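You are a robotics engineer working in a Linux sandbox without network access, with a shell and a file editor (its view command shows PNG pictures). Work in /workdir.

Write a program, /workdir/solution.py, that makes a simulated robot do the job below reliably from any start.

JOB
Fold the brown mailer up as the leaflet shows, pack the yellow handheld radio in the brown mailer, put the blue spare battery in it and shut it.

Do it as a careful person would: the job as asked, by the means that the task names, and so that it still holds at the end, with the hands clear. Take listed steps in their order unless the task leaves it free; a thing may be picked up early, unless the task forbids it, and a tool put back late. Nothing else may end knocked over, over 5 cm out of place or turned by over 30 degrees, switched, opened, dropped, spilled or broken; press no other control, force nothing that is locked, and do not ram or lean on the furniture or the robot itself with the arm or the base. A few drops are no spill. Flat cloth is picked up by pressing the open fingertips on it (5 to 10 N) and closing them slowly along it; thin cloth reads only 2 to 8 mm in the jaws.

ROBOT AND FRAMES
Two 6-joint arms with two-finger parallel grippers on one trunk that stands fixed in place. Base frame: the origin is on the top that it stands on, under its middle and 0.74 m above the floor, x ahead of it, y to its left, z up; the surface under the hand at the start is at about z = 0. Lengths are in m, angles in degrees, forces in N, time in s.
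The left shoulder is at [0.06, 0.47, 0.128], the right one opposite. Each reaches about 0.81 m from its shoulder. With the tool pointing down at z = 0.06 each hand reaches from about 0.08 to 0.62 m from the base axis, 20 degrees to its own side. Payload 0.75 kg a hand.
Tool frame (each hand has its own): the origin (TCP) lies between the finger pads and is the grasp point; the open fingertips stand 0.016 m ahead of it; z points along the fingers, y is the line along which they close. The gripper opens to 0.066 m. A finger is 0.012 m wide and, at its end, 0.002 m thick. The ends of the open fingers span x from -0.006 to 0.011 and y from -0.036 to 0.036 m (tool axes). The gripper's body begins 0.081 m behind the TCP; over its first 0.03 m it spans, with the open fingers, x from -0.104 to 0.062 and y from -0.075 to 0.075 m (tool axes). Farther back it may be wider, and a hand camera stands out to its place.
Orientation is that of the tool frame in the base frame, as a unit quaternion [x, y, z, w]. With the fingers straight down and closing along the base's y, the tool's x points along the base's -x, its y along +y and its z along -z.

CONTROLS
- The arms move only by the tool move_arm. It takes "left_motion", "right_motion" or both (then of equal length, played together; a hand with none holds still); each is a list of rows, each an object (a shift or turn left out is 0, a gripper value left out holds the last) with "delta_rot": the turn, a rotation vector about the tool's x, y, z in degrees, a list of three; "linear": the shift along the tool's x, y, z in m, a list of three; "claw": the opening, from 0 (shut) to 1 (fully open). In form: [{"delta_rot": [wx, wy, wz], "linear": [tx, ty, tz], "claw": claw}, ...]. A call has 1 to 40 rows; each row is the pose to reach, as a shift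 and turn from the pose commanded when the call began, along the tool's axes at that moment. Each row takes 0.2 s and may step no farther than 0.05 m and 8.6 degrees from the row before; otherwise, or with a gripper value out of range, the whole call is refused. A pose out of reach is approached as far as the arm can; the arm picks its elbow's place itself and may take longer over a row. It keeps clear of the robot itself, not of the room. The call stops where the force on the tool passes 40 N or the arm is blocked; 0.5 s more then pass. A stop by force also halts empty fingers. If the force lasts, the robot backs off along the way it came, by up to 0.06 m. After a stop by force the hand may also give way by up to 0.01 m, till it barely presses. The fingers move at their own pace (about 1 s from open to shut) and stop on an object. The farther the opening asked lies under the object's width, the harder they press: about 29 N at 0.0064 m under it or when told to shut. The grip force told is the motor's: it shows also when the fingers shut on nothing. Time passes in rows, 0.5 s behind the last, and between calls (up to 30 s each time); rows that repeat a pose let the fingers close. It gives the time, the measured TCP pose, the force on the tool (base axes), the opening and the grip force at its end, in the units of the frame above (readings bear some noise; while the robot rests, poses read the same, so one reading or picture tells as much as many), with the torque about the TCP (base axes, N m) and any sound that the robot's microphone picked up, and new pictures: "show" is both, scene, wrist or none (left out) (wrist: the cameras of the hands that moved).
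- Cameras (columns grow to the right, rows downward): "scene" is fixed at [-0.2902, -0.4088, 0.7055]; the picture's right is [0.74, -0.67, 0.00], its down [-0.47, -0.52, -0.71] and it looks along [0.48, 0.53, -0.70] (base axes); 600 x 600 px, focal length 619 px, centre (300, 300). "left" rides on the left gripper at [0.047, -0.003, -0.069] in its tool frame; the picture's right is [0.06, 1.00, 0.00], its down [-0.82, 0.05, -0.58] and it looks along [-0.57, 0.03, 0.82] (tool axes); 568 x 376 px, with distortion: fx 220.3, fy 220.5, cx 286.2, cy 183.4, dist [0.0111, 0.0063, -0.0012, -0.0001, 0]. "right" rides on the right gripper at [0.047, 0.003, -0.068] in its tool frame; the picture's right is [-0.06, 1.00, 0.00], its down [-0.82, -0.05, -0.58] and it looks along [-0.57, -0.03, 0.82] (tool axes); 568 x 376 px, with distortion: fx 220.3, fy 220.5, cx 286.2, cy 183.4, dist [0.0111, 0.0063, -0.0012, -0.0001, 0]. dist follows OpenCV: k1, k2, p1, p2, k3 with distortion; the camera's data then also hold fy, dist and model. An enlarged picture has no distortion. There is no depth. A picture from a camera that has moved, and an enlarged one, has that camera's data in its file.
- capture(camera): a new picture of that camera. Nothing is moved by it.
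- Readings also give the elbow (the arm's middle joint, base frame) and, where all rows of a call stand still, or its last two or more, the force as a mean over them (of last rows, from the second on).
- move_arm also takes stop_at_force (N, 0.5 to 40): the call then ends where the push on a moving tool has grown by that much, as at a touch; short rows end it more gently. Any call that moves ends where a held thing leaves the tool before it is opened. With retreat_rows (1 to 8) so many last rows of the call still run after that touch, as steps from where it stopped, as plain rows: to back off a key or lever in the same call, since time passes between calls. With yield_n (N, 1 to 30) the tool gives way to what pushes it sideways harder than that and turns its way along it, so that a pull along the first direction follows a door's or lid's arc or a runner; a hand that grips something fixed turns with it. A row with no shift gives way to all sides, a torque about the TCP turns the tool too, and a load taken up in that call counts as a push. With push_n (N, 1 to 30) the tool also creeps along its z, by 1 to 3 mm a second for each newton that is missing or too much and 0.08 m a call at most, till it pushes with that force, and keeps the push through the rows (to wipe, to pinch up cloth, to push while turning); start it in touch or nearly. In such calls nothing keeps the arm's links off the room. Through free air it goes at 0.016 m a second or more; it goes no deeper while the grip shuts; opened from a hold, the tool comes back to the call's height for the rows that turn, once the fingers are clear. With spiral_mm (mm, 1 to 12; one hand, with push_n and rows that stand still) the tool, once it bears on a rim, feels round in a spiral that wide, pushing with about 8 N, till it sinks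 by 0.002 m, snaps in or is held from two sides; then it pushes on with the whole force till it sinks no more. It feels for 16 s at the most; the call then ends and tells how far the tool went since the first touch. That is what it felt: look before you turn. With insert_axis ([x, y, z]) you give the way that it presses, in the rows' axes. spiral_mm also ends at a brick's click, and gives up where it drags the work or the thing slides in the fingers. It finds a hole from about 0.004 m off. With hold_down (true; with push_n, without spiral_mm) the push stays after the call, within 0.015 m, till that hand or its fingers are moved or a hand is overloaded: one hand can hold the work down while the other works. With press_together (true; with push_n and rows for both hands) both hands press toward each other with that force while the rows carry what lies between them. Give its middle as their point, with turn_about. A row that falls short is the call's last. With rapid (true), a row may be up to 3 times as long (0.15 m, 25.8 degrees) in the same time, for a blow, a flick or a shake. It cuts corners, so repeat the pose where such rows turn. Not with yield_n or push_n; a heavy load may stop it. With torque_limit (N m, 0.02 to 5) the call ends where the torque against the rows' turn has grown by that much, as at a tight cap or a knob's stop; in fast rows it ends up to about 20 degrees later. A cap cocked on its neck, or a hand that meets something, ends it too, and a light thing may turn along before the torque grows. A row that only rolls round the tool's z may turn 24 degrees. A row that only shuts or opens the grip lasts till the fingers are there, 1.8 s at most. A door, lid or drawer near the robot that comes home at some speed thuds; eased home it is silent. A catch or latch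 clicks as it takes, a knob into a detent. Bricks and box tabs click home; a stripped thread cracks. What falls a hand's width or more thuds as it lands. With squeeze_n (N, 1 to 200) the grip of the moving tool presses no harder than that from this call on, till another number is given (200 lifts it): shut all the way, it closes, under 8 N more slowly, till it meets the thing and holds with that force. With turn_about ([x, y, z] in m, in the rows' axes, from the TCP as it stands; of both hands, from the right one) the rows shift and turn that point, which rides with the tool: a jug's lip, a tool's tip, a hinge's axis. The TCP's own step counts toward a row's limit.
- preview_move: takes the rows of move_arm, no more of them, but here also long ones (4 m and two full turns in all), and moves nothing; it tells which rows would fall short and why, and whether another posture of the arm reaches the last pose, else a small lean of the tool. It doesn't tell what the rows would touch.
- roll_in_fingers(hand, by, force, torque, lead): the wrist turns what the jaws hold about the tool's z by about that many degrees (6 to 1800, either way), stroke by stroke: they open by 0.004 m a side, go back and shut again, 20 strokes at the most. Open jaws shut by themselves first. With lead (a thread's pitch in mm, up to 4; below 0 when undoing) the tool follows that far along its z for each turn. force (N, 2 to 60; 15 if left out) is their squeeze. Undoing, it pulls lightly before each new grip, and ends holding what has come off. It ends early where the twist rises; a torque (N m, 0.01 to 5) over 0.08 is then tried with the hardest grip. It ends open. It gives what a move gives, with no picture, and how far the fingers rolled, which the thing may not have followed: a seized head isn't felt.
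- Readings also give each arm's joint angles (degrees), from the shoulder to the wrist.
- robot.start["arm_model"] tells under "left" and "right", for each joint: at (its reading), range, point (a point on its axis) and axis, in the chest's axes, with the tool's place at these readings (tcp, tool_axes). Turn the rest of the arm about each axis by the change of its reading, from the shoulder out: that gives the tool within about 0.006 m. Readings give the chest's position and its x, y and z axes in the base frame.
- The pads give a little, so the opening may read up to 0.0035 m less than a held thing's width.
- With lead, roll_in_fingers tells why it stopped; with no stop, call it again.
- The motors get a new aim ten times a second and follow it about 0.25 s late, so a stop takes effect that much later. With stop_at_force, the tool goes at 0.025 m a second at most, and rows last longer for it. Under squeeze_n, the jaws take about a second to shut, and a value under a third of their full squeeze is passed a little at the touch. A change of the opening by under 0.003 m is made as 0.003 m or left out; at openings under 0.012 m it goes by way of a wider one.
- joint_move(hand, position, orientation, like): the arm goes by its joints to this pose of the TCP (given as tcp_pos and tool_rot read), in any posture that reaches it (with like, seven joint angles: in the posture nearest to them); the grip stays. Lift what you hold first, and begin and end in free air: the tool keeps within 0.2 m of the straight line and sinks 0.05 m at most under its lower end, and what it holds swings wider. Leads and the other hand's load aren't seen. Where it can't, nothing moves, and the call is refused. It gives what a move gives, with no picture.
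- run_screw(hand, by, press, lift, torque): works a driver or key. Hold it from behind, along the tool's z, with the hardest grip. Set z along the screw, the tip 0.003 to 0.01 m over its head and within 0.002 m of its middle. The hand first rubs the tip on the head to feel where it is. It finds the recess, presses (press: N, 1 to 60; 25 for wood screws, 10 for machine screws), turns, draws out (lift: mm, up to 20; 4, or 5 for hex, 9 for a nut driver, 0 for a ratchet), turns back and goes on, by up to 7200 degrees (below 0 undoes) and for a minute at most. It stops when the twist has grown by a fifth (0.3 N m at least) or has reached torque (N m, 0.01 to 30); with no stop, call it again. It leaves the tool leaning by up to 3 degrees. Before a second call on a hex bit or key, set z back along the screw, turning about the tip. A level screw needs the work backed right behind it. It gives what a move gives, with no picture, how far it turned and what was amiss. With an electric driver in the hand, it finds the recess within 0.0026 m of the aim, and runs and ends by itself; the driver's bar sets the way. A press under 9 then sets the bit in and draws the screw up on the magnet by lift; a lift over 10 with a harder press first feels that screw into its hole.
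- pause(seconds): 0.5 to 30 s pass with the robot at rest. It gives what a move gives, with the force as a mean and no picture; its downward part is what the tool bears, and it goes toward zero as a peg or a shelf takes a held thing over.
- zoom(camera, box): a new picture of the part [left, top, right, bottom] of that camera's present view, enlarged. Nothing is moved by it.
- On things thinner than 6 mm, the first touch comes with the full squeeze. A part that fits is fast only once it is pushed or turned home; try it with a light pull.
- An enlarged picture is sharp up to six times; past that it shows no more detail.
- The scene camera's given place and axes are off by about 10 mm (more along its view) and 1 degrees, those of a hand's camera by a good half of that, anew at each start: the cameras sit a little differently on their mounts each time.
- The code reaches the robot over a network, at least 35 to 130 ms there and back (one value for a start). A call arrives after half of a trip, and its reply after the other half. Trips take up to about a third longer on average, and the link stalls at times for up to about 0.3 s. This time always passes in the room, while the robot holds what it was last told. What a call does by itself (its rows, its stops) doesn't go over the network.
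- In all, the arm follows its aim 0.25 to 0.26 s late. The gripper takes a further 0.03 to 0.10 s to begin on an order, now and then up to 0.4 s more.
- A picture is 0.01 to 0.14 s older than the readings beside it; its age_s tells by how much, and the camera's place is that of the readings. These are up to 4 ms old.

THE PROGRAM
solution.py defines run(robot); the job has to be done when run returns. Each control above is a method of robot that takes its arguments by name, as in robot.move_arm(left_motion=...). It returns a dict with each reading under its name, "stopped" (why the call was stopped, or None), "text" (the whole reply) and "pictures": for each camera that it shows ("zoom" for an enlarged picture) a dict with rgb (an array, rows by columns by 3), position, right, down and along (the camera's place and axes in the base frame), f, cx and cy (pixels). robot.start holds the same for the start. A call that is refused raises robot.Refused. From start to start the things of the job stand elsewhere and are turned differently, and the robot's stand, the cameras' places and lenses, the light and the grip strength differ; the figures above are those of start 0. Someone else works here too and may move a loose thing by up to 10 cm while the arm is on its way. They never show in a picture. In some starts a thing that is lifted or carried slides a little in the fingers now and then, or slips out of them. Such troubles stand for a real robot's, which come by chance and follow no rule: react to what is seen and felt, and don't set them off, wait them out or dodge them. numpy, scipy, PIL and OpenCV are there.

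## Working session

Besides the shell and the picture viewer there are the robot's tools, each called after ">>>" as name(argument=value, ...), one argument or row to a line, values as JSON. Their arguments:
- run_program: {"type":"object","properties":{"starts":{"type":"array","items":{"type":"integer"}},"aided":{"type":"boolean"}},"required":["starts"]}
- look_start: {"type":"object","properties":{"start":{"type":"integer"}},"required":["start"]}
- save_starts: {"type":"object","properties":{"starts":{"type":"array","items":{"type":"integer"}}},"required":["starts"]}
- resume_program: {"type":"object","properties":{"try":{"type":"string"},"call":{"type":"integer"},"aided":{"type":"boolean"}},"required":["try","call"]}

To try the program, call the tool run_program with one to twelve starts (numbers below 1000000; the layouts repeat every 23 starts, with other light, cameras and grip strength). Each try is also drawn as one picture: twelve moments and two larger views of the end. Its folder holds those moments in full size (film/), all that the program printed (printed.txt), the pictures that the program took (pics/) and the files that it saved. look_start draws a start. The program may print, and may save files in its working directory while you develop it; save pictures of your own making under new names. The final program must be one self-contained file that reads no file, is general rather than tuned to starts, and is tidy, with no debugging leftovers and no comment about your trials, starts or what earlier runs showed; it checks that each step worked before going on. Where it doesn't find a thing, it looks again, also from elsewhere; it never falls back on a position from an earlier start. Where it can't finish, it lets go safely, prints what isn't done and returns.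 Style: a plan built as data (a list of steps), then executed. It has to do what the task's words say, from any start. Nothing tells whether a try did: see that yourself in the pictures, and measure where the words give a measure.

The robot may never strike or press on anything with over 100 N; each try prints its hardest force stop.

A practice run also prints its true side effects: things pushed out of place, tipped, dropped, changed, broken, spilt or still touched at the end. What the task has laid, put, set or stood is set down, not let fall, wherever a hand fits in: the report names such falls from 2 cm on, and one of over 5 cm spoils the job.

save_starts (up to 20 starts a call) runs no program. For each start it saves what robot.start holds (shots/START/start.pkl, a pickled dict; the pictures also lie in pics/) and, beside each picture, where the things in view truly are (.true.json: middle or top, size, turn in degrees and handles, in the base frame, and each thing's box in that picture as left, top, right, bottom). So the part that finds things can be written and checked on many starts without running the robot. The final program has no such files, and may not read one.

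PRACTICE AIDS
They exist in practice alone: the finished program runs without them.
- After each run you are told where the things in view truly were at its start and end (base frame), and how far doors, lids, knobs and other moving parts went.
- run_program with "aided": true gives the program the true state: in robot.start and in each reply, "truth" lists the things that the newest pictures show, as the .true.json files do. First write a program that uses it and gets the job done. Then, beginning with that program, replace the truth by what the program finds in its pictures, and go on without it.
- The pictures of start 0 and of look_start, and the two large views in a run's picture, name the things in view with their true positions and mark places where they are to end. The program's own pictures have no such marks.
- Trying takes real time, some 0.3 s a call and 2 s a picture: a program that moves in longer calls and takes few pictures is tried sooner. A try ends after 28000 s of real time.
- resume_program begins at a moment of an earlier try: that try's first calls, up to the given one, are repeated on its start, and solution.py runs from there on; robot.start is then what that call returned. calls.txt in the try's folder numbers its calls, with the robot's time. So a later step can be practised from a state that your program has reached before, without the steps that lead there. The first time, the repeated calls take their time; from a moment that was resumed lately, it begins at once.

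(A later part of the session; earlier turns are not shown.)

```bash
cd /workdir && cat src/30_vision.py dev/devtools.py dev/build.py dev/dry.py dev/probe.py dev/e15.py dev/e16.py dev/e17.py; cat dev/e14.py dev/e13.py dev/e12.py dev/e11.py dev/e10.py
```

```text
# ---------------------------------------------------------------- pictures

class View:
    """A picture, the calibrated place of its camera, and its colours relative to the green table top."""

    def __init__(self, picture, arm=None, mount=None):
        self.rgb = np.asarray(picture["rgb"])
        self.lens = {key: picture[key] for key in ("f", "fy", "cx", "cy", "dist") if key in picture}
        self.arm, self.mount = arm, arm.mount if arm else mount
        self.p = 1e3 * np.array(picture["position"], float)
        self.R = Rotation.from_matrix(np.c_[picture["right"], picture["down"], picture["along"]]).as_matrix()
        if arm:
            self.q = arm.q.copy()
            p, R = arm.chain(self.q)[:2]
            self.p, self.R = R.T @ (self.p - p), R.T @ self.R
        smooth = cv2.GaussianBlur(self.rgb.astype(np.float32), (0, 0), 0.7) + 3
        self.light = smooth.mean(2)
        red, green = np.log(smooth[..., 0] / smooth[..., 1]), np.log(smooth[..., 1] / smooth[..., 2])
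        top = (red < -0.06) & (green > 0) & (green - red > 0.2) & (self.light > 35)
        cast = (np.median(red[top]), np.median(green[top])) if top.sum() > 1000 else (-0.18, 0.15)
        self.red, self.green = red - cast[0], green - cast[1]
        self.table = (self.red < 0.1) & (np.abs(self.green) < 0.13) & (self.light > 22)
        self.card = (self.red > 0.25) & (self.red < 0.6) & (self.green > 0.04) & (self.green < 0.42) & (self.light > 25)
        self.brown = smooth[..., 0] * np.exp(-cast[0] - 0.18) - 0.5 * (smooth[..., 1] + smooth[..., 2])

    def camera(self):
        p, R = self.p + self.R @ self.mount[:3], self.R @ spin(self.mount[3:])
        if self.arm:
            tcp, tool = self.arm.chain(self.q + self.arm.zero)[:2]
            p, R = tcp + tool @ p, tool @ R
        return p, R

    def project(self, points, camera=None):
        """Pixel positions of base-frame points; those behind the camera come far outside the picture."""
        p, R = camera or self.camera()
        local = (points - p) @ R
        depth = np.maximum(local[..., 2], 1.0)
        x, y = local[..., 0] / depth, local[..., 1] / depth
        k1, k2, p1, p2, k3 = self.lens.get("dist", np.zeros(5))
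        r2 = np.minimum(x * x + y * y, 4)
        gain = 1 + r2 * (k1 + r2 * (k2 + r2 * k3))
        x, y = x * gain + 2 * p1 * x * y + p2 * (r2 + 2 * x * x), y * gain + p1 * (r2 + 2 * y * y) + 2 * p2 * x * y
        pixels = np.stack([self.lens["cx"] + self.lens["f"] * x,
                           self.lens["cy"] + self.lens.get("fy", self.lens["f"]) * y], -1)
        return np.where(local[..., 2:] > 20, pixels, -1e4)

    def holds(self, pixels, margin=0):
        height, width = self.light.shape
        return (pixels > margin).all(-1) & (pixels[..., 0] < width - margin) & (pixels[..., 1] < height - margin)

    @staticmethod
    def sample(image, pixels):
        return map_coordinates(image.astype(np.float32), [pixels[..., 1] - 0.5, pixels[..., 0] - 0.5], order=1)


class Edges:
    """The mailer's edges that a view should show against the table, and where it does show them."""

    def __init__(self, view, mailer, reach):
        self.view, self.mailer = view, mailer
        camera = view.camera()
        turns, shifts = (part[EDGE_OWNERS] for part in mailer.frames())
        placed = lambda flat: np.einsum("nij,nj->ni", turns, flat) + shifts
        rays = camera[0] - placed(EDGE_POINTS)
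        facing = np.einsum("ni,ni->n", turns[:, :, 2], rays) / np.linalg.norm(rays, axis=1)
        flat = EDGE_POINTS + np.sign(facing)[:, None] * EZ * CARD / 2
        pixels = view.project(placed(flat), camera)
        outward = view.project(placed(flat + EDGE_NORMALS), camera) - pixels
        normals = view.project(placed(flat + np.cross(EDGE_NORMALS, EZ)), camera) - pixels
        normals = normals[:, ::-1] * (1, -1) / (np.linalg.norm(normals, axis=1, keepdims=True) + 1e-9)
        scale = (normals * outward).sum(1)
        normals *= np.sign(scale)[:, None]
        keep = np.flatnonzero(view.holds(pixels, 5) & (np.abs(facing) > 0.15))
        meets = lambda mm: mailer.range_along(camera[0], placed(flat + mm * EDGE_NORMALS)[keep] - camera[0])
        keep = keep[(meets(-0.5) > 0.99) & np.isinf(meets(3.5))]
        narrow = np.isfinite(meets(9))
        if reach > 8:
            keep, narrow = keep[~narrow], narrow[~narrow]
        self.expected = len(keep)
        shift, found = self.search(pixels[keep], normals[keep], reach, narrow)
        keep = keep[found]
        self.flat, self.owners, self.normals = flat[keep], EDGE_OWNERS[keep], normals[keep]
        self.seen = pixels[keep] + shift[found, None] * self.normals

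    def search(self, pixels, normals, reach, narrow):
        """Along each normal, the nearest good step from card to something else."""
        steps = np.arange(-reach - 10, reach + 10.01, 0.5)
        lines = pixels[:, None] + steps[None, :, None] * normals[:, None]
        total = lambda image: np.pad(np.cumsum(self.view.sample(image, lines), 1), ((0, 0), (1, 0)))
        card, table, brown = total(self.view.card), total(self.view.table), self.view.sample(self.view.brown, lines)
        k = np.arange(20, len(steps) - 20)
        drop = (brown[:, k - 1] - brown[:, k + 1]) * self.view.holds(lines[:, k], 3)
        on_card = (card[:, k - 2] - card[:, k - 10]) / 8 > 0.7
        on_table = ((table[:, k + 20] - table[:, k + 3]) / 17 > 0.35) | (narrow[:, None] & (drop > 3))
        score = drop * on_card * on_table * (1 - 0.5 * np.abs(steps[k]) / reach)
        rows, best = np.arange(len(pixels)), score.argmax(1)
        found = (score[rows, best] > 1) & (best > 0) & (best < len(k) - 1)
        best = np.clip(best, 1, len(k) - 2)
        a, b, c = drop[rows, best - 1], drop[rows, best], drop[rows, best + 1]
        return steps[k][best] + 0.5 * np.clip(0.5 * (a - c) / (a - 2 * b + c - 1e-6), -1, 1), found

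    def misfit(self, frames=None):
        turns, shifts = frames or self.mailer.frames()
        points = np.einsum("nij,nj->ni", turns[self.owners], self.flat) + shifts[self.owners]
        return ((self.view.project(points) - self.seen) * self.normals).sum(1)

    def agreeing(self):
        return np.abs(self.misfit()) < 1.5


def fit(views, mailer, unknowns, reaches, centres=None):
    """Adjust the unknowns, given as (array, index, spread), till the mailer's edges lie where the views show them."""
    get = lambda: np.array([array[index] for array, index, _ in unknowns])
    spread = np.array([s for _, _, s in unknowns], float)
    centres = get() if centres is None else centres

    def misfit(values):
        for (array, index, _), value in zip(unknowns, values):
            array[index] = value
        frames = mailer.frames()
        return np.concatenate([e.misfit(frames) for e in edges])

    for reach in reaches:
        edges = [Edges(view, mailer, reach) for view in views]
        values = get()
        base = misfit(values)
        J = np.array([(misfit(values + 0.01 * e) - base) / 0.01 for e in np.eye(len(values))]).T
        step = np.zeros(len(values))
        for _ in range(5):
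            weight = 1 / (1 + ((base + J @ step) / (0.15 * reach)) ** 2) / (0.4 * reach) ** 2
            information = J.T @ (J * weight[:, None]) + np.diag(spread ** -2)
            step = -np.linalg.solve(information, J.T @ (weight * base) + (values - centres) / spread ** 2)
        misfit(values + step)
    return edges, np.sqrt(np.diag(np.linalg.inv(information)))


def loose(array, spreads):
    return [(array, index, spread) for index, spread in enumerate(spreads)]


def search_blank(views, turns):
    """The place at which the flat blank best covers the card that the views show."""
    cell, half = 4.0, 85
    grid = np.stack([*np.meshgrid(np.arange(-400, 800, cell), np.arange(-500, 700, cell)), np.full((300, 300), CARD)], -1)
    evidence = np.zeros(grid.shape[:2], np.float32)
    for view in views:
        evidence += view.sample(1.0 * view.card - view.table, view.project(grid))
    best = (-np.inf, None)
    for turn in turns:
        shape = np.zeros((2 * half + 1, 2 * half + 1), np.uint8)
        for panel in PANELS.values():
            corners = np.array(panel[3]) @ spin(turn * EZ)[:2, :2].T / cell + half
            cv2.fillPoly(shape, [np.round(16 * corners).astype(np.int32)], 1, shift=4)
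        pattern = 2 * shape.astype(np.float32) - cv2.dilate(shape, np.ones((11, 11), np.uint8))
        _, score, _, (column, row) = cv2.minMaxLoc(cv2.matchTemplate(evidence, pattern, cv2.TM_CCORR))
        if score > best[0]:
            best = score, vec(*grid[row + half, column + half, :2], turn)
    return best[1]

# ---- development only
import pickle, base64, zlib, time
np.set_printoptions(precision=1,suppress=True,linewidth=200)
class Dev:
    n=0; T={}; scene=None; saved=[]
_call=Rig.call
def _devcall(self,control,**a):
    r=_call(self,control,**a); Dev.n+=1; Dev.t=r.get('time_s',getattr(Dev,'t',0))
    for t in r.get('truth',[]) or []:
        if t['name'].startswith('brown mailer'): t['n']=Dev.n
        Dev.T[t['name'].replace('brown mailer ','')]=t
    extra=[l for l in r['text'].split('\n') if not l.startswith(('time_s','left_','right_','chest','left joints','right joints','stops so far'))]
    if extra and control in('move_arm','joint_move'): print('   !!',Dev.n,extra)
    return r
Rig.call=_devcall
def short(k): return k.replace('left ','L').replace('right ','R').replace(' wall','').replace(' flap','').replace('lid wing','wing').replace('back ear','be').replace('front ear','fe').replace('wall ','')
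def angles(tag=''):
    m=Dev.T.get('brown mailer')
    if m: print('   >',tag,' '.join(f"{short(k)}={t['now']:.0f}{'' if t.get('n',0)>=Dev.n-2 else '?'}" for k,t in sorted(Dev.T.items()) if 'now' in t and abs(t['now'])>0.9),[round(x*1e3) for x in m['centre']],m['yaw'],'tilt',m['tilt'])
def checkpoint(name,obj):
    rig=obj.rig; rb=rig.robot; rig.robot=None
    open(f'ck_{name}.pkl','wb').write(pickle.dumps((Dev.n,flat(obj)))); rig.robot=rb; print('== checkpoint',name,'call',Dev.n,'t',Dev.t)
def flat(o):
    if type(o).__module__==Rig.__module__: return ('@obj',type(o).__name__,flat(o.__dict__))
    if isinstance(o,dict): return {k:flat(v) for k,v in o.items()}
    if isinstance(o,list): return [flat(v) for v in o]
    return o
def unflat(o):
    if isinstance(o,tuple) and len(o)==3 and isinstance(o[0],str) and o[0]=='@obj':
        x=object.__new__(globals()[o[1]]); x.__dict__.update(unflat(o[2])); return x
    if isinstance(o,dict): return {k:unflat(v) for k,v in o.items()}
    if isinstance(o,list): return [unflat(v) for v in o]
    return o
def restore(robot,cls=None):
    n,o=pickle.loads(zlib.decompress(base64.b64decode(STATE))); o=unflat(o); o.rig.robot=robot; o.arms=o.rig.arms; Dev.n=n; o.__class__=[v for v in globals().values() if isinstance(v,type) and issubclass(v,Cell)][-1]
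    return o
def say(c,tag,hs=HANDS):
    o=f"{tag}"
    for h in hs:
        a=c.arms[h]; p=a.point(a.goal.at)
        o+=f" | {h[0]} tip{c.mailer.local(p)} err{c.mailer.R.T@(p-a.goal.p-a.goal.R@a.goal.at)} F{c.mailer.R.T@a.force} w{a.width:.1f}"
    print(o)
def zoom(c,X,half):
    v=Dev.scene=Dev.scene or c.view('scene'); px=v.project(X); p,R=v.camera(); h=min(299,half*v.lens['f']/((X-p)@R[:,2]))
    px=np.clip(px,h,600-h); return c.view('scene',[px[0]-h,px[1]-h,px[0]+h,px[1]+h])
def truth_place(c):
    loc={'lid':(171.3,0),'tuck flap':(252.5,0),'back wall':(86.5,0)}
    m=Dev.T['brown mailer']; return vec(m['centre'][0]*1e3,m['centre'][1]*1e3,m['yaw']+90)
DRY=False
def look(c,tag,panels=(),cams=('left','right','scene'),slack=5,keep=True):
    was=c.mailer.place.copy(); wf=c.mailer.folds.copy(); e,s=c.locate(cams,panels,slack); m=c.mailer
    print('  look',tag,was,'->',m.place,' '.join(f"{short(n)}={m[n]:.0f}±{s[2+NAMES.index(n)]:.0f}" for n in panels),[(int(x.agreeing().sum()),x.expected) for x in e]); angles()
    if not keep: m.place[:]=was; m.folds[:]=wf
#!/usr/bin/env python3
"""build.py exp.py [checkpoint.pkl] : development solution"""
import sys,glob,base64,zlib,pickle
src=''.join(open(f).read() for f in sorted(glob.glob('/workdir/src/[0-8]*.py')))
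src+=open('/workdir/dev/devtools.py').read()
if len(sys.argv)>2:
    raw=open(sys.argv[2],'rb').read(); print('resume: try',sys.argv[2].split('/')[-2],'call',pickle.loads(raw)[0])
    src+='\nSTATE=%r\n'%base64.b64encode(zlib.compress(raw)).decode()
else: src+='\nSTATE=None\n'
src+=open(sys.argv[1]).read()
compile(src,'solution.py','exec')
open('/workdir/solution.py','w').write(src)
"""dry.py [-v]: run solution.py kinematically from its STATE; prints joint ranges and clearances per move"""
import sys,pickle
from scipy.spatial import cKDTree
exec(open('/workdir/solution.py').read())
def box(lo,hi,s=8):
    g=np.stack(np.meshgrid(*[np.linspace(a,b,max(2,int((b-a)/s)+1)) for a,b in zip(lo,hi)]),-1).reshape(-1,3)
    return g[((g==np.array(lo))|(g==np.array(hi))).any(1)]
PARTS={'rail':box((-22,-75,-111),(22,75,-81)),'mount':box((-104,-25,-125),(0,25,-81)),'cam':box((25,-25,-111),(65,25,-62)),'wrist':box((-35,-35,-225),(35,35,-111),12)}
def cloud(arm,q,claw):
    p,R,pts,_=arm.chain(q+arm.zero); F=[]
    for d in range(18,98,6):
        w=min(28,6+d*.34); t=min(27,2+d*.36)
        for s in(1,-1): F+=[(x,s*(33*claw+y),16-d) for x in np.linspace(-w,w,7) for y in(0,t)]
    C={k:v@R.T+p for k,v in {**PARTS,'finger':np.array(F)}.items()}
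    C['arm']=np.array([pts[2]+(pts[4]-pts[2])*k+o for k in np.linspace(0,1,12) for o in np.vstack([np.eye(3),-np.eye(3)])*30])
    return C
G=np.stack(np.meshgrid(np.arange(-120,283,4.),np.arange(-228,229,4.)),-1).reshape(-1,2)
PP=[(lambda g:np.c_[g,np.full(len(g),1.5)])(G[inside(G,p[3])]) for p in PANELS.values()]
OWN=np.concatenate([[i]*len(p) for i,p in enumerate(PP)])
class Mock:
    def __getattr__(s,k):
        def f(**a):
            if k=='pause': Dev.t+=a['seconds']
            return {'text':'','stopped':None}
        return f
VERB='-v' in sys.argv; last={}
def play(self,aims,**o):
    import inspect
    who=[f.function for f in inspect.stack()[1:5] if f.function not in('move','swing','<module>','<lambda>','w','_t','_f','_l')][:2]
    m=CELL[0].mailer; n=len(next(iter(aims.values()))); best={}; now=np.r_[m.place,m.folds]; was=last.get('m',now); last['m']=now
    Q={h:np.array(LOG[h][-n:] if len(LOG[h])>=n else LOG[h]+LOG[h][-1:]*(n-len(LOG[h]))) if LOG[h] else None for h in aims}
    for i in range(n):
        t=Mailer(); x=was+(now-was)*(i+1)/n if not o.get('rapid') else now; t.place,t.folds=x[:3],x[3:]
        tree=cKDTree(np.vstack([p@R.T+s for p,R,s in zip(PP,*t.frames())]))
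        C={h:cloud(a,Q[h][i] if Q.get(h) is not None else a.goal_q,aims[h][i][1] if h in aims else a.goal.claw) for h,a in self.arms.items()}
        A={h:np.vstack(list(c.values())) for h,c in C.items()}
        d={'hands':cKDTree(A['left']).query(A['right'],distance_upper_bound=99)[0].min()}
        for h,c in C.items():
            d[h[0]+'.post']=np.hypot(A[h][:,0]+.08*A[h][:,2],A[h][:,1]).min()-25; d[h[0]+'.table']=min(v[:,2].min() for k,v in c.items() if k!='finger'); d[h[0]+'.leaflet']=np.where(A[h][:,1]>-190,.85*(np.interp(A[h][:,1],(-135,0,100,300),(392,433,434,402))-A[h][:,0]+.66*A[h][:,2]),99).min()
            d[h[0]+'.base']=np.where(A[h][:,2]<150,np.hypot(A[h][:,0]-60,np.abs(A[h][:,1])-470)-60,99).min()
            for k,v in c.items():
                dd,ii=tree.query(v,distance_upper_bound=12)
                for j in np.flatnonzero(dd<(4 if k=='finger' else 9)):
                    if k=='finger' and NAMES[OWN[ii[j]]]=='front' and (aims[h][i][1] if h in aims else self.arms[h].goal.claw)<.05: continue
                    if h in HELD and NAMES[OWN[ii[j]]] in HELD[h]: continue
                    key=f"{h[0]}.{k}/{short(NAMES[OWN[ii[j]]])}"; d[key]=min(d.get(key,99),dd[j]-1.5)
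        for k,v in d.items(): best[k]=min(best.get(k,99),v)
    bad={k:round(v) for k,v in best.items() if v<15}
    for h in aims:
        a=self.arms[h]; R=np.array([a.aim]+[r[0] for r in aims[h]]); P=[a.chain(q)[:2] for q in R]; k=3 if o.get('rapid') else 1
        if max(np.linalg.norm(b[0]-c[0]) for b,c in zip(P,P[1:]))>48*k or max(np.linalg.norm(turn_of(b[1].T@c[1])) for b,c in zip(P,P[1:]))>8.4*k: pass
        if R[:,4].min()<20: bad[h[0]+'.wristangle']=round(R[:,4].min())
        if R[:,2].min()<25 or R[:,2].max()>160: bad[h[0]+'.elbow']=(round(R[:,2].min()),round(R[:,2].max()))
        if np.abs(R[:,5]).max()>165: bad[h[0]+'.rotate']=round(np.abs(R[:,5]).max())
        if np.abs(np.diff(R,axis=0)).max()>16: bad[h[0]+'.jstep']=round(np.abs(np.diff(R,axis=0)).max())
        a.aim=R[-1]; a.q=a.goal_q.copy(); a.width=66*a.goal.claw
    for h in LOG: LOG[h].clear()
    Dev.t+=.2*n+.6
    if VERB or bad: print(f'  {Dev.t:.0f}s',*who,n,str(bad).replace("'",""),*([f"{h[0]}{self.arms[h].q.round().astype(int)}" for h in aims] if VERB else []))
LOG={h:[] for h in HANDS}; _af=Arm.aim_for
def af(self,way,q): LOG[self.name].append(q); return _af(self,way,q)
Arm.aim_for=af; CELL=[]; _res=restore
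def restore(r): CELL.append(_res(r)); return CELL[0]
Dev.t=0; HELD={}
def wrap(name,f):
    g=getattr(Folder,name)
    def w(self,*a,**k): return f(lambda:g(self,*a,**k),*a)
    w.__name__=name; setattr(Folder,name,w)
def _t(go,h,*a): HELD[h]=('lid','tuck',h+' wing'); go()
def _f(go,h,*a): HELD[h]=('front',); go()
def _l(go,h,*a): go(); HELD.pop(h,None)
def _e(go,h,*a): HELD[h]=(h+' back ear',); go()
wrap('fold_back_ear',_e); wrap('take_lid',_t); wrap('take_front',_f); wrap('let_go',_l)
Rig.play=play; Cell.view=lambda *a,**k:None; Cell.locate=lambda *a,**k:None; say=lambda c,t,h=0:None; checkpoint=lambda *a:None; zoom=lambda *a:None; look=lambda *a,**k:None; angles=lambda *a:None; DRY=True
run(Mock()); print('time',round(Dev.t))
exec(open('/workdir/solution.py').read())
class Mock:
    pass
c=restore(Mock())
def q(h,w):
    try: return c.arms[h].posture(w).round().astype(int)
    except Failed as e: return 'X'
def run(robot):
    c=restore(robot)
    c.fold_front_ear('right'); c.slide(['left'],vec(220,128,-15)); c.fold_back_ear('right'); c.let_go('right',.3)
    c.let_go('left'); c.retire(); look(c,'ears',['front','back','lid']); c.take_front('right'); checkpoint('ear2',c)
    c.fold_front_ear('left'); c.fold_back_ear('left'); checkpoint('ear4',c)
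    c.hold_ear('left'); c.let_go('right'); c.slide(['left'],vec(220,138,-10)); checkpoint('up',c)
    c.lift_side('right'); c.roll_side('right'); checkpoint('roll',c); c.lock_side('right')
def run(robot):
    c=restore(robot)

    c.lift_side('right'); look(c,'lift',['back','lid','right outer','right spine','right inner']); c.hold_ear('left'); c.steady('left',80); checkpoint('lift',c)
    c.roll(  'right',((30, 42, 36, 22, None, 1.5), (45, 62, 36, 25, None, 1.5), (62, 86, 36, 28, None, 1.5),
                         (78, 110, 34, 30, None, 1.5), (90, 130, 33, 30, None, 1.5)))
    c.steady('left',91)
    c.roll('right',((90, 150, 33, 30, 8, 2),(90, 165, 33, 30, 6, 3), (90, 180, 33, 30, 4, 4))); checkpoint('flat',c)
    c.roll('right',((90, 200, 35, 25, 3, 4), (90, 215, 38, 20, 2, 4))); checkpoint('roll',c); c.lock_side('right'); checkpoint('lock',c)
    c.let_go('right',.55); c.view('right'); angles()
def run(robot):
    c=restore(robot); h='right'
    c.roll(h,((30, 42, 36, 22, None, 1.5), (45, 62, 36, 25, None, 1.5), (62, 86, 36, 28, None, 1.5),(78, 110, 30, 30, None, 1.5), (90, 130, 22, 30, None, 2)))
    c.steady('left',91)
    c.roll(h,((90, 150, 18, 30, 5, 5),(90, 165, 16, 30, 3, 7), (90, 180, 16, 30, 2, 10)),rest=1)
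    c.roll(h,((90, 195, 16, 25, 1, 14),),rest=1)
    c.roll(h,((90, 210, 20, 22, 1, 14),),rest=1)
    c.roll(h,((90, 225, 28, 16, 1, 10),),rest=1)
    c.roll(h,((90, 240, 36, 10, 1, 7),),rest=1)
    c.roll(h,((90, 255, 43, 4, 1, 4),),rest=1)
    c.roll(h,((90, 270, 47, 0, 0, 0),),rest=1)
    w=c.arms[h].goal
    c.rig.move({h:[w.but(claw=0)]},rest=3); say(c,'shut'); c.view(h); angles(); checkpoint('lock',c)
    c.rig.move({h:[w.but(claw=0,force=(0,0,-18))]},rest=8); say(c,'down'); c.view(h); angles()
    c.rig.move({h:[w.but(claw=0.11,force=(0,0,-18))]},rest=6); say(c,'loose'); c.view(h); angles()
    c.rig.move({h:[w.but(claw=0.15,force=(0,0,-18))]},rest=6); say(c,'looser'); c.view(h); angles()
    c.let_go('right',.55); c.view('right'); angles()
def run(robot):
    c=restore(robot)
    c.break_back(); c.take_front('left'); c.raise_back(); c.rig.swing({'right':[c.tip((130,-220,170),0,10,-25)]})
    c.slide(['left'],vec(215,138,0)); look(c,'back',['front','back','lid','tuck'],('right','scene'),3); checkpoint('back',c)
    c.fold_ear('right','back',20); c.fold_ear('right','front',0)
    c.let_go('left'); c.retire(); look(c,'ears',['front','back','lid']); c.take_front('right'); checkpoint('ear2',c)
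    c.slide(['right'],vec(225,135,-15))
    c.fold_ear('left','back',40); c.fold_ear('left','front',25,20); checkpoint('ear4',c)
    c.hold_upright('left'); c.let_go('right'); checkpoint('up',c)
    c.lift_side('right'); c.roll_side('right'); checkpoint('roll',c); c.lock_side('right')
def run(robot):
    c=restore(robot)
    c.break_back(); c.take_front('left'); c.raise_back(); c.rig.swing({'right':[c.tip((130,-220,170),0,10,-25)]})
    c.slide(['left'],vec(215,138,0)); checkpoint('back',c)
    c.fold_ear('right','back'); c.fold_ear('right','front')
    c.let_go('left'); c.retire(); look(c,'ears',['front','back','lid']); c.take_front('right'); checkpoint('ear2',c); c.fold_ear('left','back'); c.fold_ear('left','front')
    c.let_go('right'); c.retire(); look(c,'ears',['front','back','lid']); c.take_front('left'); checkpoint('ear4',c)
    c.lift_side('right'); c.roll_side('right'); checkpoint('roll',c)
    c.let_go('left'); c.take_lid('left'); c.steer_back('left',((80,54,1,1),(91,56,2.5,3))); checkpoint('up',c); c.lock_side('right')
def run(robot):
    c=restore(robot)
    c.mailer['front']=145; c.rig.move({'left':[c.pinch_front('left',a,(0,0,-5)) for a in (130,145)]},rest=1); c.rig.call('pause',seconds=5)
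    c.mailer['front']=118; c.rig.move({'left':[c.pinch_front('left',118)]})
    c.lift_lid(); c.slide(['left'],vec(165,180,-15)); c.mailer['front']=84; c.rig.move({'left':[c.pinch_front('left',84)]}); c.let_go('left')
    c.press_floor(); c.take_lid('right'); checkpoint('lid',c); c.break_back(); c.take_front('left'); c.raise_back()
    c.slide(HANDS,vec(202,138,0)); checkpoint('back',c)
    c.let_go('left'); c.fold_ear('left','back'); checkpoint('ear1',c)
    c.take_front('left'); c.steer_back('right',((76,52,0,0),)); c.let_go('right',.4,100); c.fold_ear('right','front')
    c.let_go('left'); c.retire(['left']); c.take_front('right'); c.fold_ear('left','front'); checkpoint('ear3',c)
    c.take_lid('left'); c.steer_back('left',((80,43,1,10),)); c.let_go('right'); c.fold_ear('right','back')
    c.steer_back('left',((91,52,2,10),)); checkpoint('ear4',c)
    if DRY: c.lift_side('right'); c.roll_side('right')
def run(robot):
    c=restore(robot); self=c
    for a in (139,146):
        c.mailer['front']=a
        c.rig.move({'left':[c.pinch_front('left',a,(0,0,-5))]},rest=2); say(c,f'front {a}',['left']); c.view('left'); angles()
    c.rig.call('pause',seconds=6); c.view('left'); angles()
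    c.mailer['front']=118; c.rig.move({'left':[c.pinch_front('left',118)]})
    c.lift_lid(); c.slide('left',vec(165,180,-15),115); c.take_lid(); checkpoint('lid',c)
    mailer, hinge = self.mailer, Hinge(HALF_U, 0, 0)
    def move(steps, **options):
        forces = [hinge.push(back, 3 + back / 45) + vec(0, 0, lift) for back, _, _, lift in steps]
        mailer["back"], mailer["lid"], mailer["front"] = steps[-1][0], steps[-1][1] - steps[-1][0], steps[-1][2]
        self.rig.move({"right": [self.pinch_lid("right", back, lid, force) for (back, lid, _, _), force in zip(steps, forces)],
                       "left": [self.pinch_front("left", step[2], (-force[0] / 2, 0, -10)) for step, force in zip(steps, forces)]},
                      speed=70, **options)
        say(self, 'over'); self.view('scene'); angles()
    move(((15, 58, 115, 0), (35, 70, 112, -1), (55, 80, 105, -2), (75, 88, 95, -3)))
    move(((95, 88, 82, -3), (115, 84, 78, -3), (138, 80, 76, -4)), rest=1)
    move(((148, 80, 74, -5),), rest=1)
    move(((158, 80, 74, -6),), rest=1)
    self.rig.call("pause", seconds=6)
    mailer["back"], mailer["lid"], mailer["front"] = 88, -20, 82
    self.rig.move({"right": [self.pinch_lid("right", back, lid) for back, lid in ((135, 78), (115, 75), (100, 72), (88, 70))],
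                   "left": [self.pinch_front("left", 85)]})
    way = self.pinch_lid("right", 88, 70, claw=0.4)
    self.rig.move({"right": [way, way.back(100)]}, speed=150)
    c.rig.swing({'right':[c.tip((130,-220,170),0,10,-25)]})
    c.slide('left',vec(215,138,0),85); c.let_go('left'); c.retire(); look(c,'back',['front','back','lid','tuck']); checkpoint('back',c)
def run(robot):
    c=restore(robot)
    c.roll_side('right')
    c.retire(['right']); c.view('right'); c.view('scene'); angles(); checkpoint('side1',c)
```

View /workdir/start0/pics/000_scene.png

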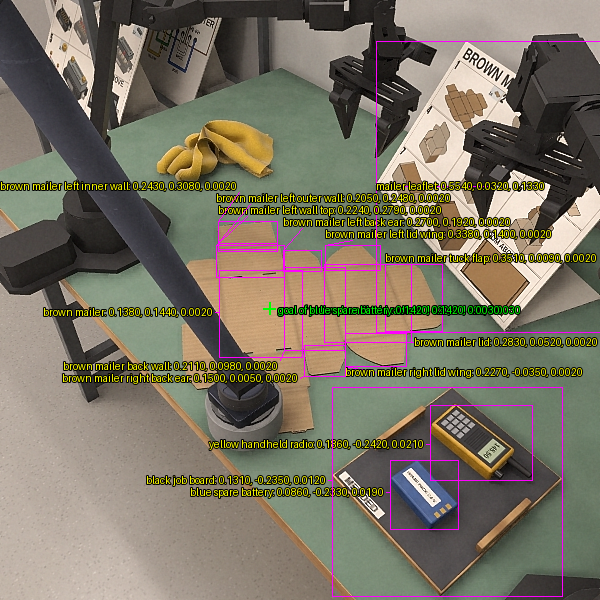

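```bash
cd /workdir && ls runs/037_start14 runs/037_start14/pics runs/037_start14/film; cat runs/037_start14/printed.txt; tail -30 runs/037_start14/calls.txt
```

```text
runs/037_start14:
calls.txt
ck_lock.pkl
film
film.png
pics
printed.txt
solution.py

runs/037_start14/film:
00_250s.png
01_250s.png
02_264s.png
03_264s.png
04_264s.png
05_279s.png
06_279s.png
07_294s.png
08_294s.png
09_294s.png
10_306s.png
11_306s.png

runs/037_start14/pics:
202_left.json
202_left.png
206_right.json
206_right.png
208_left.json
208_left.png
210_right.json
210_right.png
212_right.json
212_right.png
214_right.json
214_right.png
216_right.json
216_right.png
218_right.json
218_right.png
220_right.json
220_right.png
223_right.json
223_right.png
225_right.json
225_right.png
227_right.json
227_right.png
229_right.json
229_right.png
231_right.json
231_right.png
233_right.json
233_right.png
roll 130 | r tip[ -0.6 -76.9  88.7] err[-0.6 -0.5 -2.5] F[-0.3 -8.3  0.8] w0.0
   >  back=80 front=81 Lbe=92 Lfe=87 lid=-50 Rbe=98 Rfe=98 Rinner=16 Router=92 Rtop=12 [223, 146, 2] -102.0 tilt 0
upright | l tip[24.3 90.  24.2] err[ 0.7  2.6 -0.8] F[ 2.9 -1.2  1.5] w2.0
   >  back=91 front=81? Lbe=93 Lfe=87 lid=-50? Rbe=91 Rfe=98 Rinner=16 Router=90 Rtop=13 [224, 148, 2] -102.0 tilt 0
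roll 180 | r tip[ -1.6 -69.5  68.5] err[-1.6  0.7 -5.2] F[ 0.1  1.9 11.2] w28.5
   >  back=91 front=81? Lbe=93 Lfe=87 lid=-50? Rbe=89 Rfe=101 Rinner=26 Router=84 Rtop=77 [223, 149, 2] -103.0 tilt 0
roll 195 | r tip[ -1.3 -67.3  67.5] err[-1.3  2.3 -1.3] F[-0.9 -2.3 16.2] w26.9
   >  back=91 front=81? Lbe=93 Lfe=87 lid=-50? Rbe=89 Rfe=106 Rinner=25 Router=86 Rtop=77 [223, 149, 2] -103.0 tilt 0
roll 210 | r tip[ -1.4 -64.   67.5] err[-1.4  2.6  5.5] F[-2.3 -4.4 18.1] w26.9
   >  back=91 front=81? Lbe=93 Lfe=87 lid=-50? Rbe=89 Rfe=111 Rinner=25 Router=88 Rtop=77 [223, 149, 2] -103.0 tilt 0
roll 225 | r tip[ -1.  -61.1  66.3] err[-1.   2.1 15.4] F[-2.5 -9.2 19.4] w30.4
   >  back=91 front=81? Lbe=93 Lfe=87 lid=-50? Rbe=98 Rfe=119 Rinner=26 Router=91 Rtop=76 [223, 149, 2] -103.0 tilt 0
roll 240 | r tip[ -0.8 -58.   65.7] err[-0.8  6.4 27.4] F[ -1.8 -12.5  23.4] w26.9
   >  back=91 front=81? Lbe=93 Lfe=87 lid=-50? Rbe=112 Rfe=120 Rinner=26 Router=91 Rtop=77 [223, 149, 2] -103.0 tilt 0
roll 255 | r tip[ -0.8 -60.3  64.5] err[-0.8 10.5 38. ] F[ -2.8 -13.7  25.2] w24.6
   >  back=91 front=81? Lbe=93 Lfe=87 lid=-50? Rbe=113 Rfe=119 Rinner=32 Router=91 Rtop=74 [223, 149, 2] -103.0 tilt 0
roll 270 | r tip[ -0.7 -76.3  27.9] err[-0.7  5.5  8.4] F[-1.3 -6.2  5.1] w9.7
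   >  back=91 front=81? Lbe=92 Lfe=87 lid=-50? Rbe=90 Rfe=90 Rinner=110 Router=90 Rtop=69 [222, 147, 2] -102.0 tilt 0
shut | l tip[22.7 89.2 24. ] err[-0.9  1.8 -1. ] F[ 1.5 -0.7  1.7] w2.0 | r tip[ -0.6 -76.6  27.8] err[-0.6  5.2  8.3] F[-0.8 -6.2  5.2] w8.6
   >  back=91 front=81? Lbe=92 Lfe=87 lid=-50? Rbe=90 Rfe=90 Rinner=110 Router=90 Rtop=70 [222, 147, 2] -102.0 tilt 0
== checkpoint lock call 179 t 295.4
down | l tip[22.5 89.3 24. ] err[-1.   1.9 -1. ] F[ 1.3 -0.8  1.3] w2.0 | r tip[ -0.5 -76.6  27.5] err[-0.5  5.2  8. ] F[-0.5 -2.  24.1] w8.6
   >  back=91 front=81? Lbe=92 Lfe=87 lid=-50? Rbe=90 Rfe=90 Rinner=107 Router=90 Rtop=73 [222, 147, 2] -102.0 tilt 0
   !! 182 ['heard: click, click']
loose | l tip[20.6 86.9 24.2] err[-3.  -0.5 -0.8] F[ 0.7 -2.   0.5] w2.0 | r tip[ -0.8 -80.5   6.3] err[ -0.8   1.3 -13.2] F[ 0.9  7.  12.6] w9.0
   >  back=91 front=88 Lbe=90 Lfe=87 lid=-50? Rbe=90 Rfe=90 Rinner=99 Router=90 Rtop=81 [221, 143, 2] -101.0 tilt 0
looser | l tip[20.2 86.5 24.2] err[-3.4 -0.9 -0.8] F[ 0.5 -2.2  0.3] w2.0 | r tip[ -0.7 -81.7   3.2] err[ -0.7   0.1 -16.3] F[ 0.9  6.4 11.8] w9.7
   >  back=91 front=88 Lbe=90 Lfe=87 lid=-50? Rbe=90 Rfe=90 Rinner=100 Router=90 Rtop=81 [221, 142, 2] -101.0 tilt 0
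   >  back=91 front=88 Lbe=90 Lfe=87 lid=-50? Rbe=90 Rfe=90 Rinner=100 Router=90 Rtop=80 [221, 142, 2] -100.0 tilt 0
158 276.2 s capture
159 278.8 s move_arm
160 282.3 s move_arm
161 282.4 s capture
162 283.7 s move_arm
163 283.9 s capture
164 285.7 s move_arm
165 285.9 s capture
166 287.5 s move_arm
167 287.6 s capture
168 288.7 s move_arm
169 288.8 s capture
170 289.9 s move_arm
171 290.0 s capture
172 291.1 s move_arm
173 291.3 s capture
174 292.4 s move_arm
175 292.5 s capture
176 293.8 s move_arm
177 293.9 s capture
178 295.4 s move_arm
179 295.5 s capture
180 298.0 s move_arm
181 298.2 s capture
182 300.2 s move_arm
183 300.4 s capture
184 302.5 s move_arm
185 302.6 s capture
186 305.5 s move_arm
187 305.7 s capture
```

```bash
cd /workdir && for i in 5 6 7 8 9; do echo "--- e$i"; cat dev/e$i.py; done; tail -25 runs/020_start14/solution.py | cut -c1-220; cat runs/020_start14/printed.txt | cut -c1-200 | head -50; ls runs | tail -40 | tr '\n' ' '
```

```text
--- e5
def run(robot):
    c=restore(robot); rig=c.rig
    L=lambda z,f=0:c.tip((0,20,z),(0,-.2,-1),EY,0,force=(0,0,-f))
    Rr=lambda v,z,f=(0,0,0):c.tip((0,v,z),(0,.5,-1),EY,1,finger=-1,force=f)
    rig.move({'left':[L(80),L(12)],'right':[Rr(-232,80),Rr(-232,12)]}); rig.settle(HANDS)
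    rig.move({'left':[L(3),L(3,16)],'right':[Rr(-231,0),Rr(-231,0,(0,0,-6))]},speed=25,rest=1); say(c,'down')
    rig.move({'right':[Rr(-226,0,(0,5,-6)),Rr(-226,0,(0,10,-6))]},speed=25,rest=1); say(c,'edge',['right']); c.view('right'); angles()
    checkpoint('edge',c)
    for a in (4,8,16,24,32,40,50):
        v=-162.5-63.4*cos(a); z=63.4*sin(a)
        rig.move({'right':[Rr(v,z,(0,6*cos(a)+sin(a),-6*sin(a)+cos(a)))]},speed=25,rest=1); say(c,f'a{a}',['right']); c.view('right'); angles()
    rig.move({'right':[Rr(v-25,z)]},speed=25,rest=1); c.view('right'); angles()
    c.rig.call('pause',seconds=5); c.view('right'); angles()
--- e6
def run(robot):
    c=restore(robot); rig=c.rig
    H=lambda z,f=0,p=0:c.tip((15,-35,z),(-.2,.5,-1),EY,0,force=(-p,0,-f))
    def F(a,r,t=0,f=(0,0,0),dz=0,tilt=.2,claw=1): return c.tip((-54-r*cos(a)-t*sin(a)-1,28,r*sin(a)-t*cos(a)+dz),(tilt,0,-1),EX,claw,finger=-1,force=f)
    def look(tag): c.view('left'); angles(tag)
    rig.move({'right':[H(80),H(12)],'left':[F(0,71,dz=80),F(0,71,dz=12)]}); rig.settle(HANDS)
    rig.move({'right':[H(4),H(4,18)],'left':[F(0,70,dz=1),F(0,70,dz=1,f=(0,0,-3))]},speed=25,rest=1); say(c,'down')
    P=12
    rig.move({'left':[F(0,65,dz=1,f=(3,0,-3)),F(0,65,dz=1,f=(P,0,-3))],'right':[H(4,18),H(4,18,3)]},speed=25); say(c,'edge')
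    rig.move({'left':[F(a,65,f=(P*cos(a)+2*sin(a),0,-P*sin(a)+2*cos(a))) for a,P in ((8,12),(16,12),(24,11),(32,9),(40,7))]},speed=60); say(c,'a40'); look('')
    rig.move({'left':[F(40,65),F(30,80)],'right':[H(4,12)]},speed=50,rest=1); look('free')
    if Dev.T.get('front wall',{'now':20})['now']<5: return
    checkpoint('front',c)
    rig.move({'left':[F(3,75,tilt=.6),F(3,62,tilt=.6)]},speed=50)
    for lo,top in((20,70),(50,90),(60,110),(70,130)):
        rig.move({'left':[F(a,50 if a>30 else 55,1.5,dz=1.5,tilt=.6) for a in range(lo,top+1,10)]},speed=50,rest=1); say(c,f'top{top}',['left']); look('held')
        rig.move({'left':[F(a,50,1.5,dz=1.5,tilt=.6) for a in range(top-10,top-61,-10)]},speed=50,rest=1); look('free')
    rig.call('pause',seconds=20); look('later')
--- e7
def run(robot):
    c=restore(robot); rig=c.rig; c.mailer.place+=(3,1,-2)
    def F(a,r,t=0,f=0,dz=0,tilt=.6,claw=1,v=28): return c.tip((-54-r*cos(a)-t*sin(a)-1,v,r*sin(a)-t*cos(a)+dz),(tilt,0,-1),EX,claw,finger=-1 if claw else 0,force=(f*sin(a),0,f*cos(a)))
    def look(tag): c.view('left'); angles(tag)
    rig.move({'left':[F(3,75),F(3,62)]+[F(a,55,1.5,2,dz=1.5) for a in range(20,81,10)]+[F(20,80),F(20,80,claw=0),F(10,55,claw=0)]},speed=70)
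    top=130
    for wait in (0,5,10,15,30,60,60):
        rig.move({'left':[F(a,50,2.5,2.5,dz=1.5,claw=0) for a in [*range(40 if wait==0 else 60,top,10),top]]},speed=90,rest=1)
        for k in range(0,wait,30): rig.call('pause',seconds=min(30,wait))
        look(f'held {wait}')
        rig.move({'left':[F(a,50,2.5,dz=1.5,claw=0) for a in range(top-10,44,-10)]},speed=90,rest=1); look('free')
    for k in range(2): rig.call('pause',seconds=30); look('later')
    checkpoint('set',c)
--- e8
def run(robot):
    c=restore(robot)
    c.lift_lid(); c.slide('left',vec(165,180,-15),115); c.take_lid(); c.raise_back(); c.rig.swing({'right':[c.tip((130,-220,170),0,10,-25)]})
    c.slide('left',vec(215,138,0),82); c.let_go('left'); c.retire(); look(c,'back',['front','back','lid','tuck']); checkpoint('back',c)
--- e9
def run(robot):
    c=restore(robot); c.mailer['left back ear']=c.mailer['right back ear']=-15
    c.take_front('left'); say(c,'held'); angles()
    c.fold_ear('right',1); angles(); c.fold_ear('right',-1)
    c.lift_side('right'); c.view('right'); angles(); checkpoint('lift',c); c.roll_side('right')
    c.retire(['right']); c.view('right'); c.view('scene'); angles(); checkpoint('side1',c)
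    o=f"{tag}"
    for h in hs:
        a=c.arms[h]; p=a.point(a.goal.at)
        o+=f" | {h[0]} tip{c.mailer.local(p)} err{c.mailer.R.T@(p-a.goal.p-a.goal.R@a.goal.at)} F{c.mailer.R.T@a.force} w{a.width:.1f}"
    print(o)
def zoom(c,X,half):
    v=Dev.scene=Dev.scene or c.view('scene'); px=v.project(X); p,R=v.camera(); h=min(299,half*v.lens['f']/((X-p)@R[:,2]))
    px=np.clip(px,h,600-h); return c.view('scene',[px[0]-h,px[1]-h,px[0]+h,px[1]+h])
def truth_place(c):
    loc={'lid':(171.3,0),'tuck flap':(252.5,0),'back wall':(86.5,0)}
    m=Dev.T['brown mailer']; return vec(m['centre'][0]*1e3,m['centre'][1]*1e3,m['yaw']+90)
DRY=False
def look(c,tag,panels=(),cams=('left','right','scene'),slack=5,keep=True):
    was=c.mailer.place.copy(); wf=c.mailer.folds.copy(); e,s=c.locate(cams,panels,slack); m=c.mailer
    print('  look',tag,was,'->',m.place,' '.join(f"{short(n)}={m[n]:.0f}±{s[2+NAMES.index(n)]:.0f}" for n in panels),[(int(x.agreeing().sum()),x.expected) for x in e]); angles()
    if not keep: m.place[:]=was; m.folds[:]=wf

STATE='eJzFV3lcFEcWnoEZVAJ4oCy4Xom6kJ844LExylEFinIoykDEmAwzAzPQQ+bKHBIQDKIgsKPo0poV1BgQXdY7mhgJpmeB4AEKimKCSVYDKiaaURDizVZ39Ww8GOTnP1t/dHW9rnrfq1fvva86k7exeAiHaRETTTyoiU8mTQ5zNUqZXEdmkF4me50iiSQ4Jnsh6mkBX6eJ1xjISBNPqlPpG
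def run(robot):
    c=restore(robot)
    c.crack_front(); look(c,'cracked',['front'],('left',))
    c.raise_front(); c.slide('left',vec(155,145,-42),118); checkpoint('front',c)
    c.lift_lid(); c.raise_back(); c.rig.swing({'right':[c.tip((180,-170,170),0,15,-15)]})
    c.slide('left',vec(215,138,0),82); c.let_go('left'); c.retire(); look(c,'back',['front','back','lid','tuck']); checkpoint('back',c)
    if DRY: c.take_front('left'); c.fold_ear('right',1); c.fold_ear('right',-1)
edge | l tip[-119.3   22.7    1.2] err[0.5 0.7 0.5] F[-16.    3.9   8.9] w65.9 | r tip[38.2 -6.2  3.6] err[ 2.2 -1.2  0.1] F[  8.3 -10.7  23.5] w0.0
lifted | l tip[-100.    26.    40.8] err[6.5 4.  0.1] F[-0.5 -0.5 -2.6] w65.5
   >  front=9 [163, 147, 2] -125.0 tilt 0
  look cracked [157.3 141.2 -34.6] -> [160.1 145.5 -35.6] front=9±1 [(112, 239)]
   >  front=9 [163, 147, 2] -125.0 tilt 0
pinched | l tip[-57.3  25.4  24.6] err[ 0.9  0.4 -0.6] F[ 4.3 -4.4  0.1] w2.0 | r tip[39.1 -9.3  3.7] err[2.8 0.2 0.2] F[ 3.5 -7.6 23.3] w0.0
   >  front=78 [163, 147, 2] -126.0 tilt 0
over | l tip[-36.8  24.7  17.9] err[-0.9 -0.3  0.7] F[-4.7  1.9  3.9] w2.0
   >  front=136 Lfe=-2 Rfe=-2 [162, 147, 2] -126.0 tilt 0
== checkpoint front call 53 t 90.4
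edge | l tip[-44.7  25.8  21.8] err[-1.9  0.8 -0.9] F[-6.3  1.3  8.7] w2.0 | r tip[278.5 -27.7   0. ] err[-4.  -2.7 -0.7] F[ 9.7 -4.7  4.5] w65.9
lifted | r tip[274.6 -28.4  38.6] err[-1.8 -3.4 -6.9] F[ 6.4 -2.3 -2.8] w65.9
   >  back=5 front=120 Lfe=-1 lid=6 Rfe=-1 tuck=2 [155, 149, 2] -133.0 tilt 0
up | l tip[-49.9  26.   22.8] err[-4.2  1.  -1.2] F[ 0.4 -1.2  9.3] w2.0 | r tip[179.2 -22.6 152.9] err[13.9  2.4  8.8] F[ 5.6 -4.8  6.2] w65.9
   >  front=112 Lfe=-1 lid=64 Rfe=-1 tuck=8 [155, 151, 2] -132.0 tilt 0
pinched | l tip[-50.2  25.6  22.9] err[-4.4  0.6 -1.2] F[ 0.8 -1.  10.2] w2.0 | r tip[146.3 -40.6  77.5] err[ 3.9 -0.6 -0.5] F[-1.7  4.4  0.7] w0.0
   >  front=112 Lfe=-1? lid=28 Rfe=-1 tuck=39 [153, 151, 2] -133.0 tilt 0
over | l tip[-61.   25.8  24. ] err[-2.   0.8 -0.9] F[-1.  -1.2  9.6] w2.0 | r tip[ 14.  -54.6 105.9] err[-12.4 -14.6 -16.4] F[ 3.1 -6.4 -1. ] w0.0
   >  front=79 Lfe=-1? lid=28 Rfe=-1 tuck=39 [155, 150, 2] -132.0 tilt 0
  look back [215. 138.   0.] -> [216.9 140.9   0.3] front=77±0 back=77±1 lid=-32±2 tuck=2±3 [(231, 453), (215, 449), (209, 420)]
   >  front=79 Lfe=-1 lid=28? Rfe=-1 tuck=39? [220, 143, 2] -90.0 tilt 0
== checkpoint back call 75 t 124.2
002_start1 004_start1 005_start7 006_start21 007_start14 008_start10 008_start14 008_start21 009_start21 010_start14 011_start14 012_start14 013_start14 014_start14 015_start14 016_start14 017_start14 018_start14 019_start14 020_start14 021_start14 022_start14 023_start14 024_start14 025_start14 026_start14 027_start14 028_start14 029_start14 030_start14 031_start14 032_start14 033_start14 034_start14 035_start14 036_start14 037_start14 
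```

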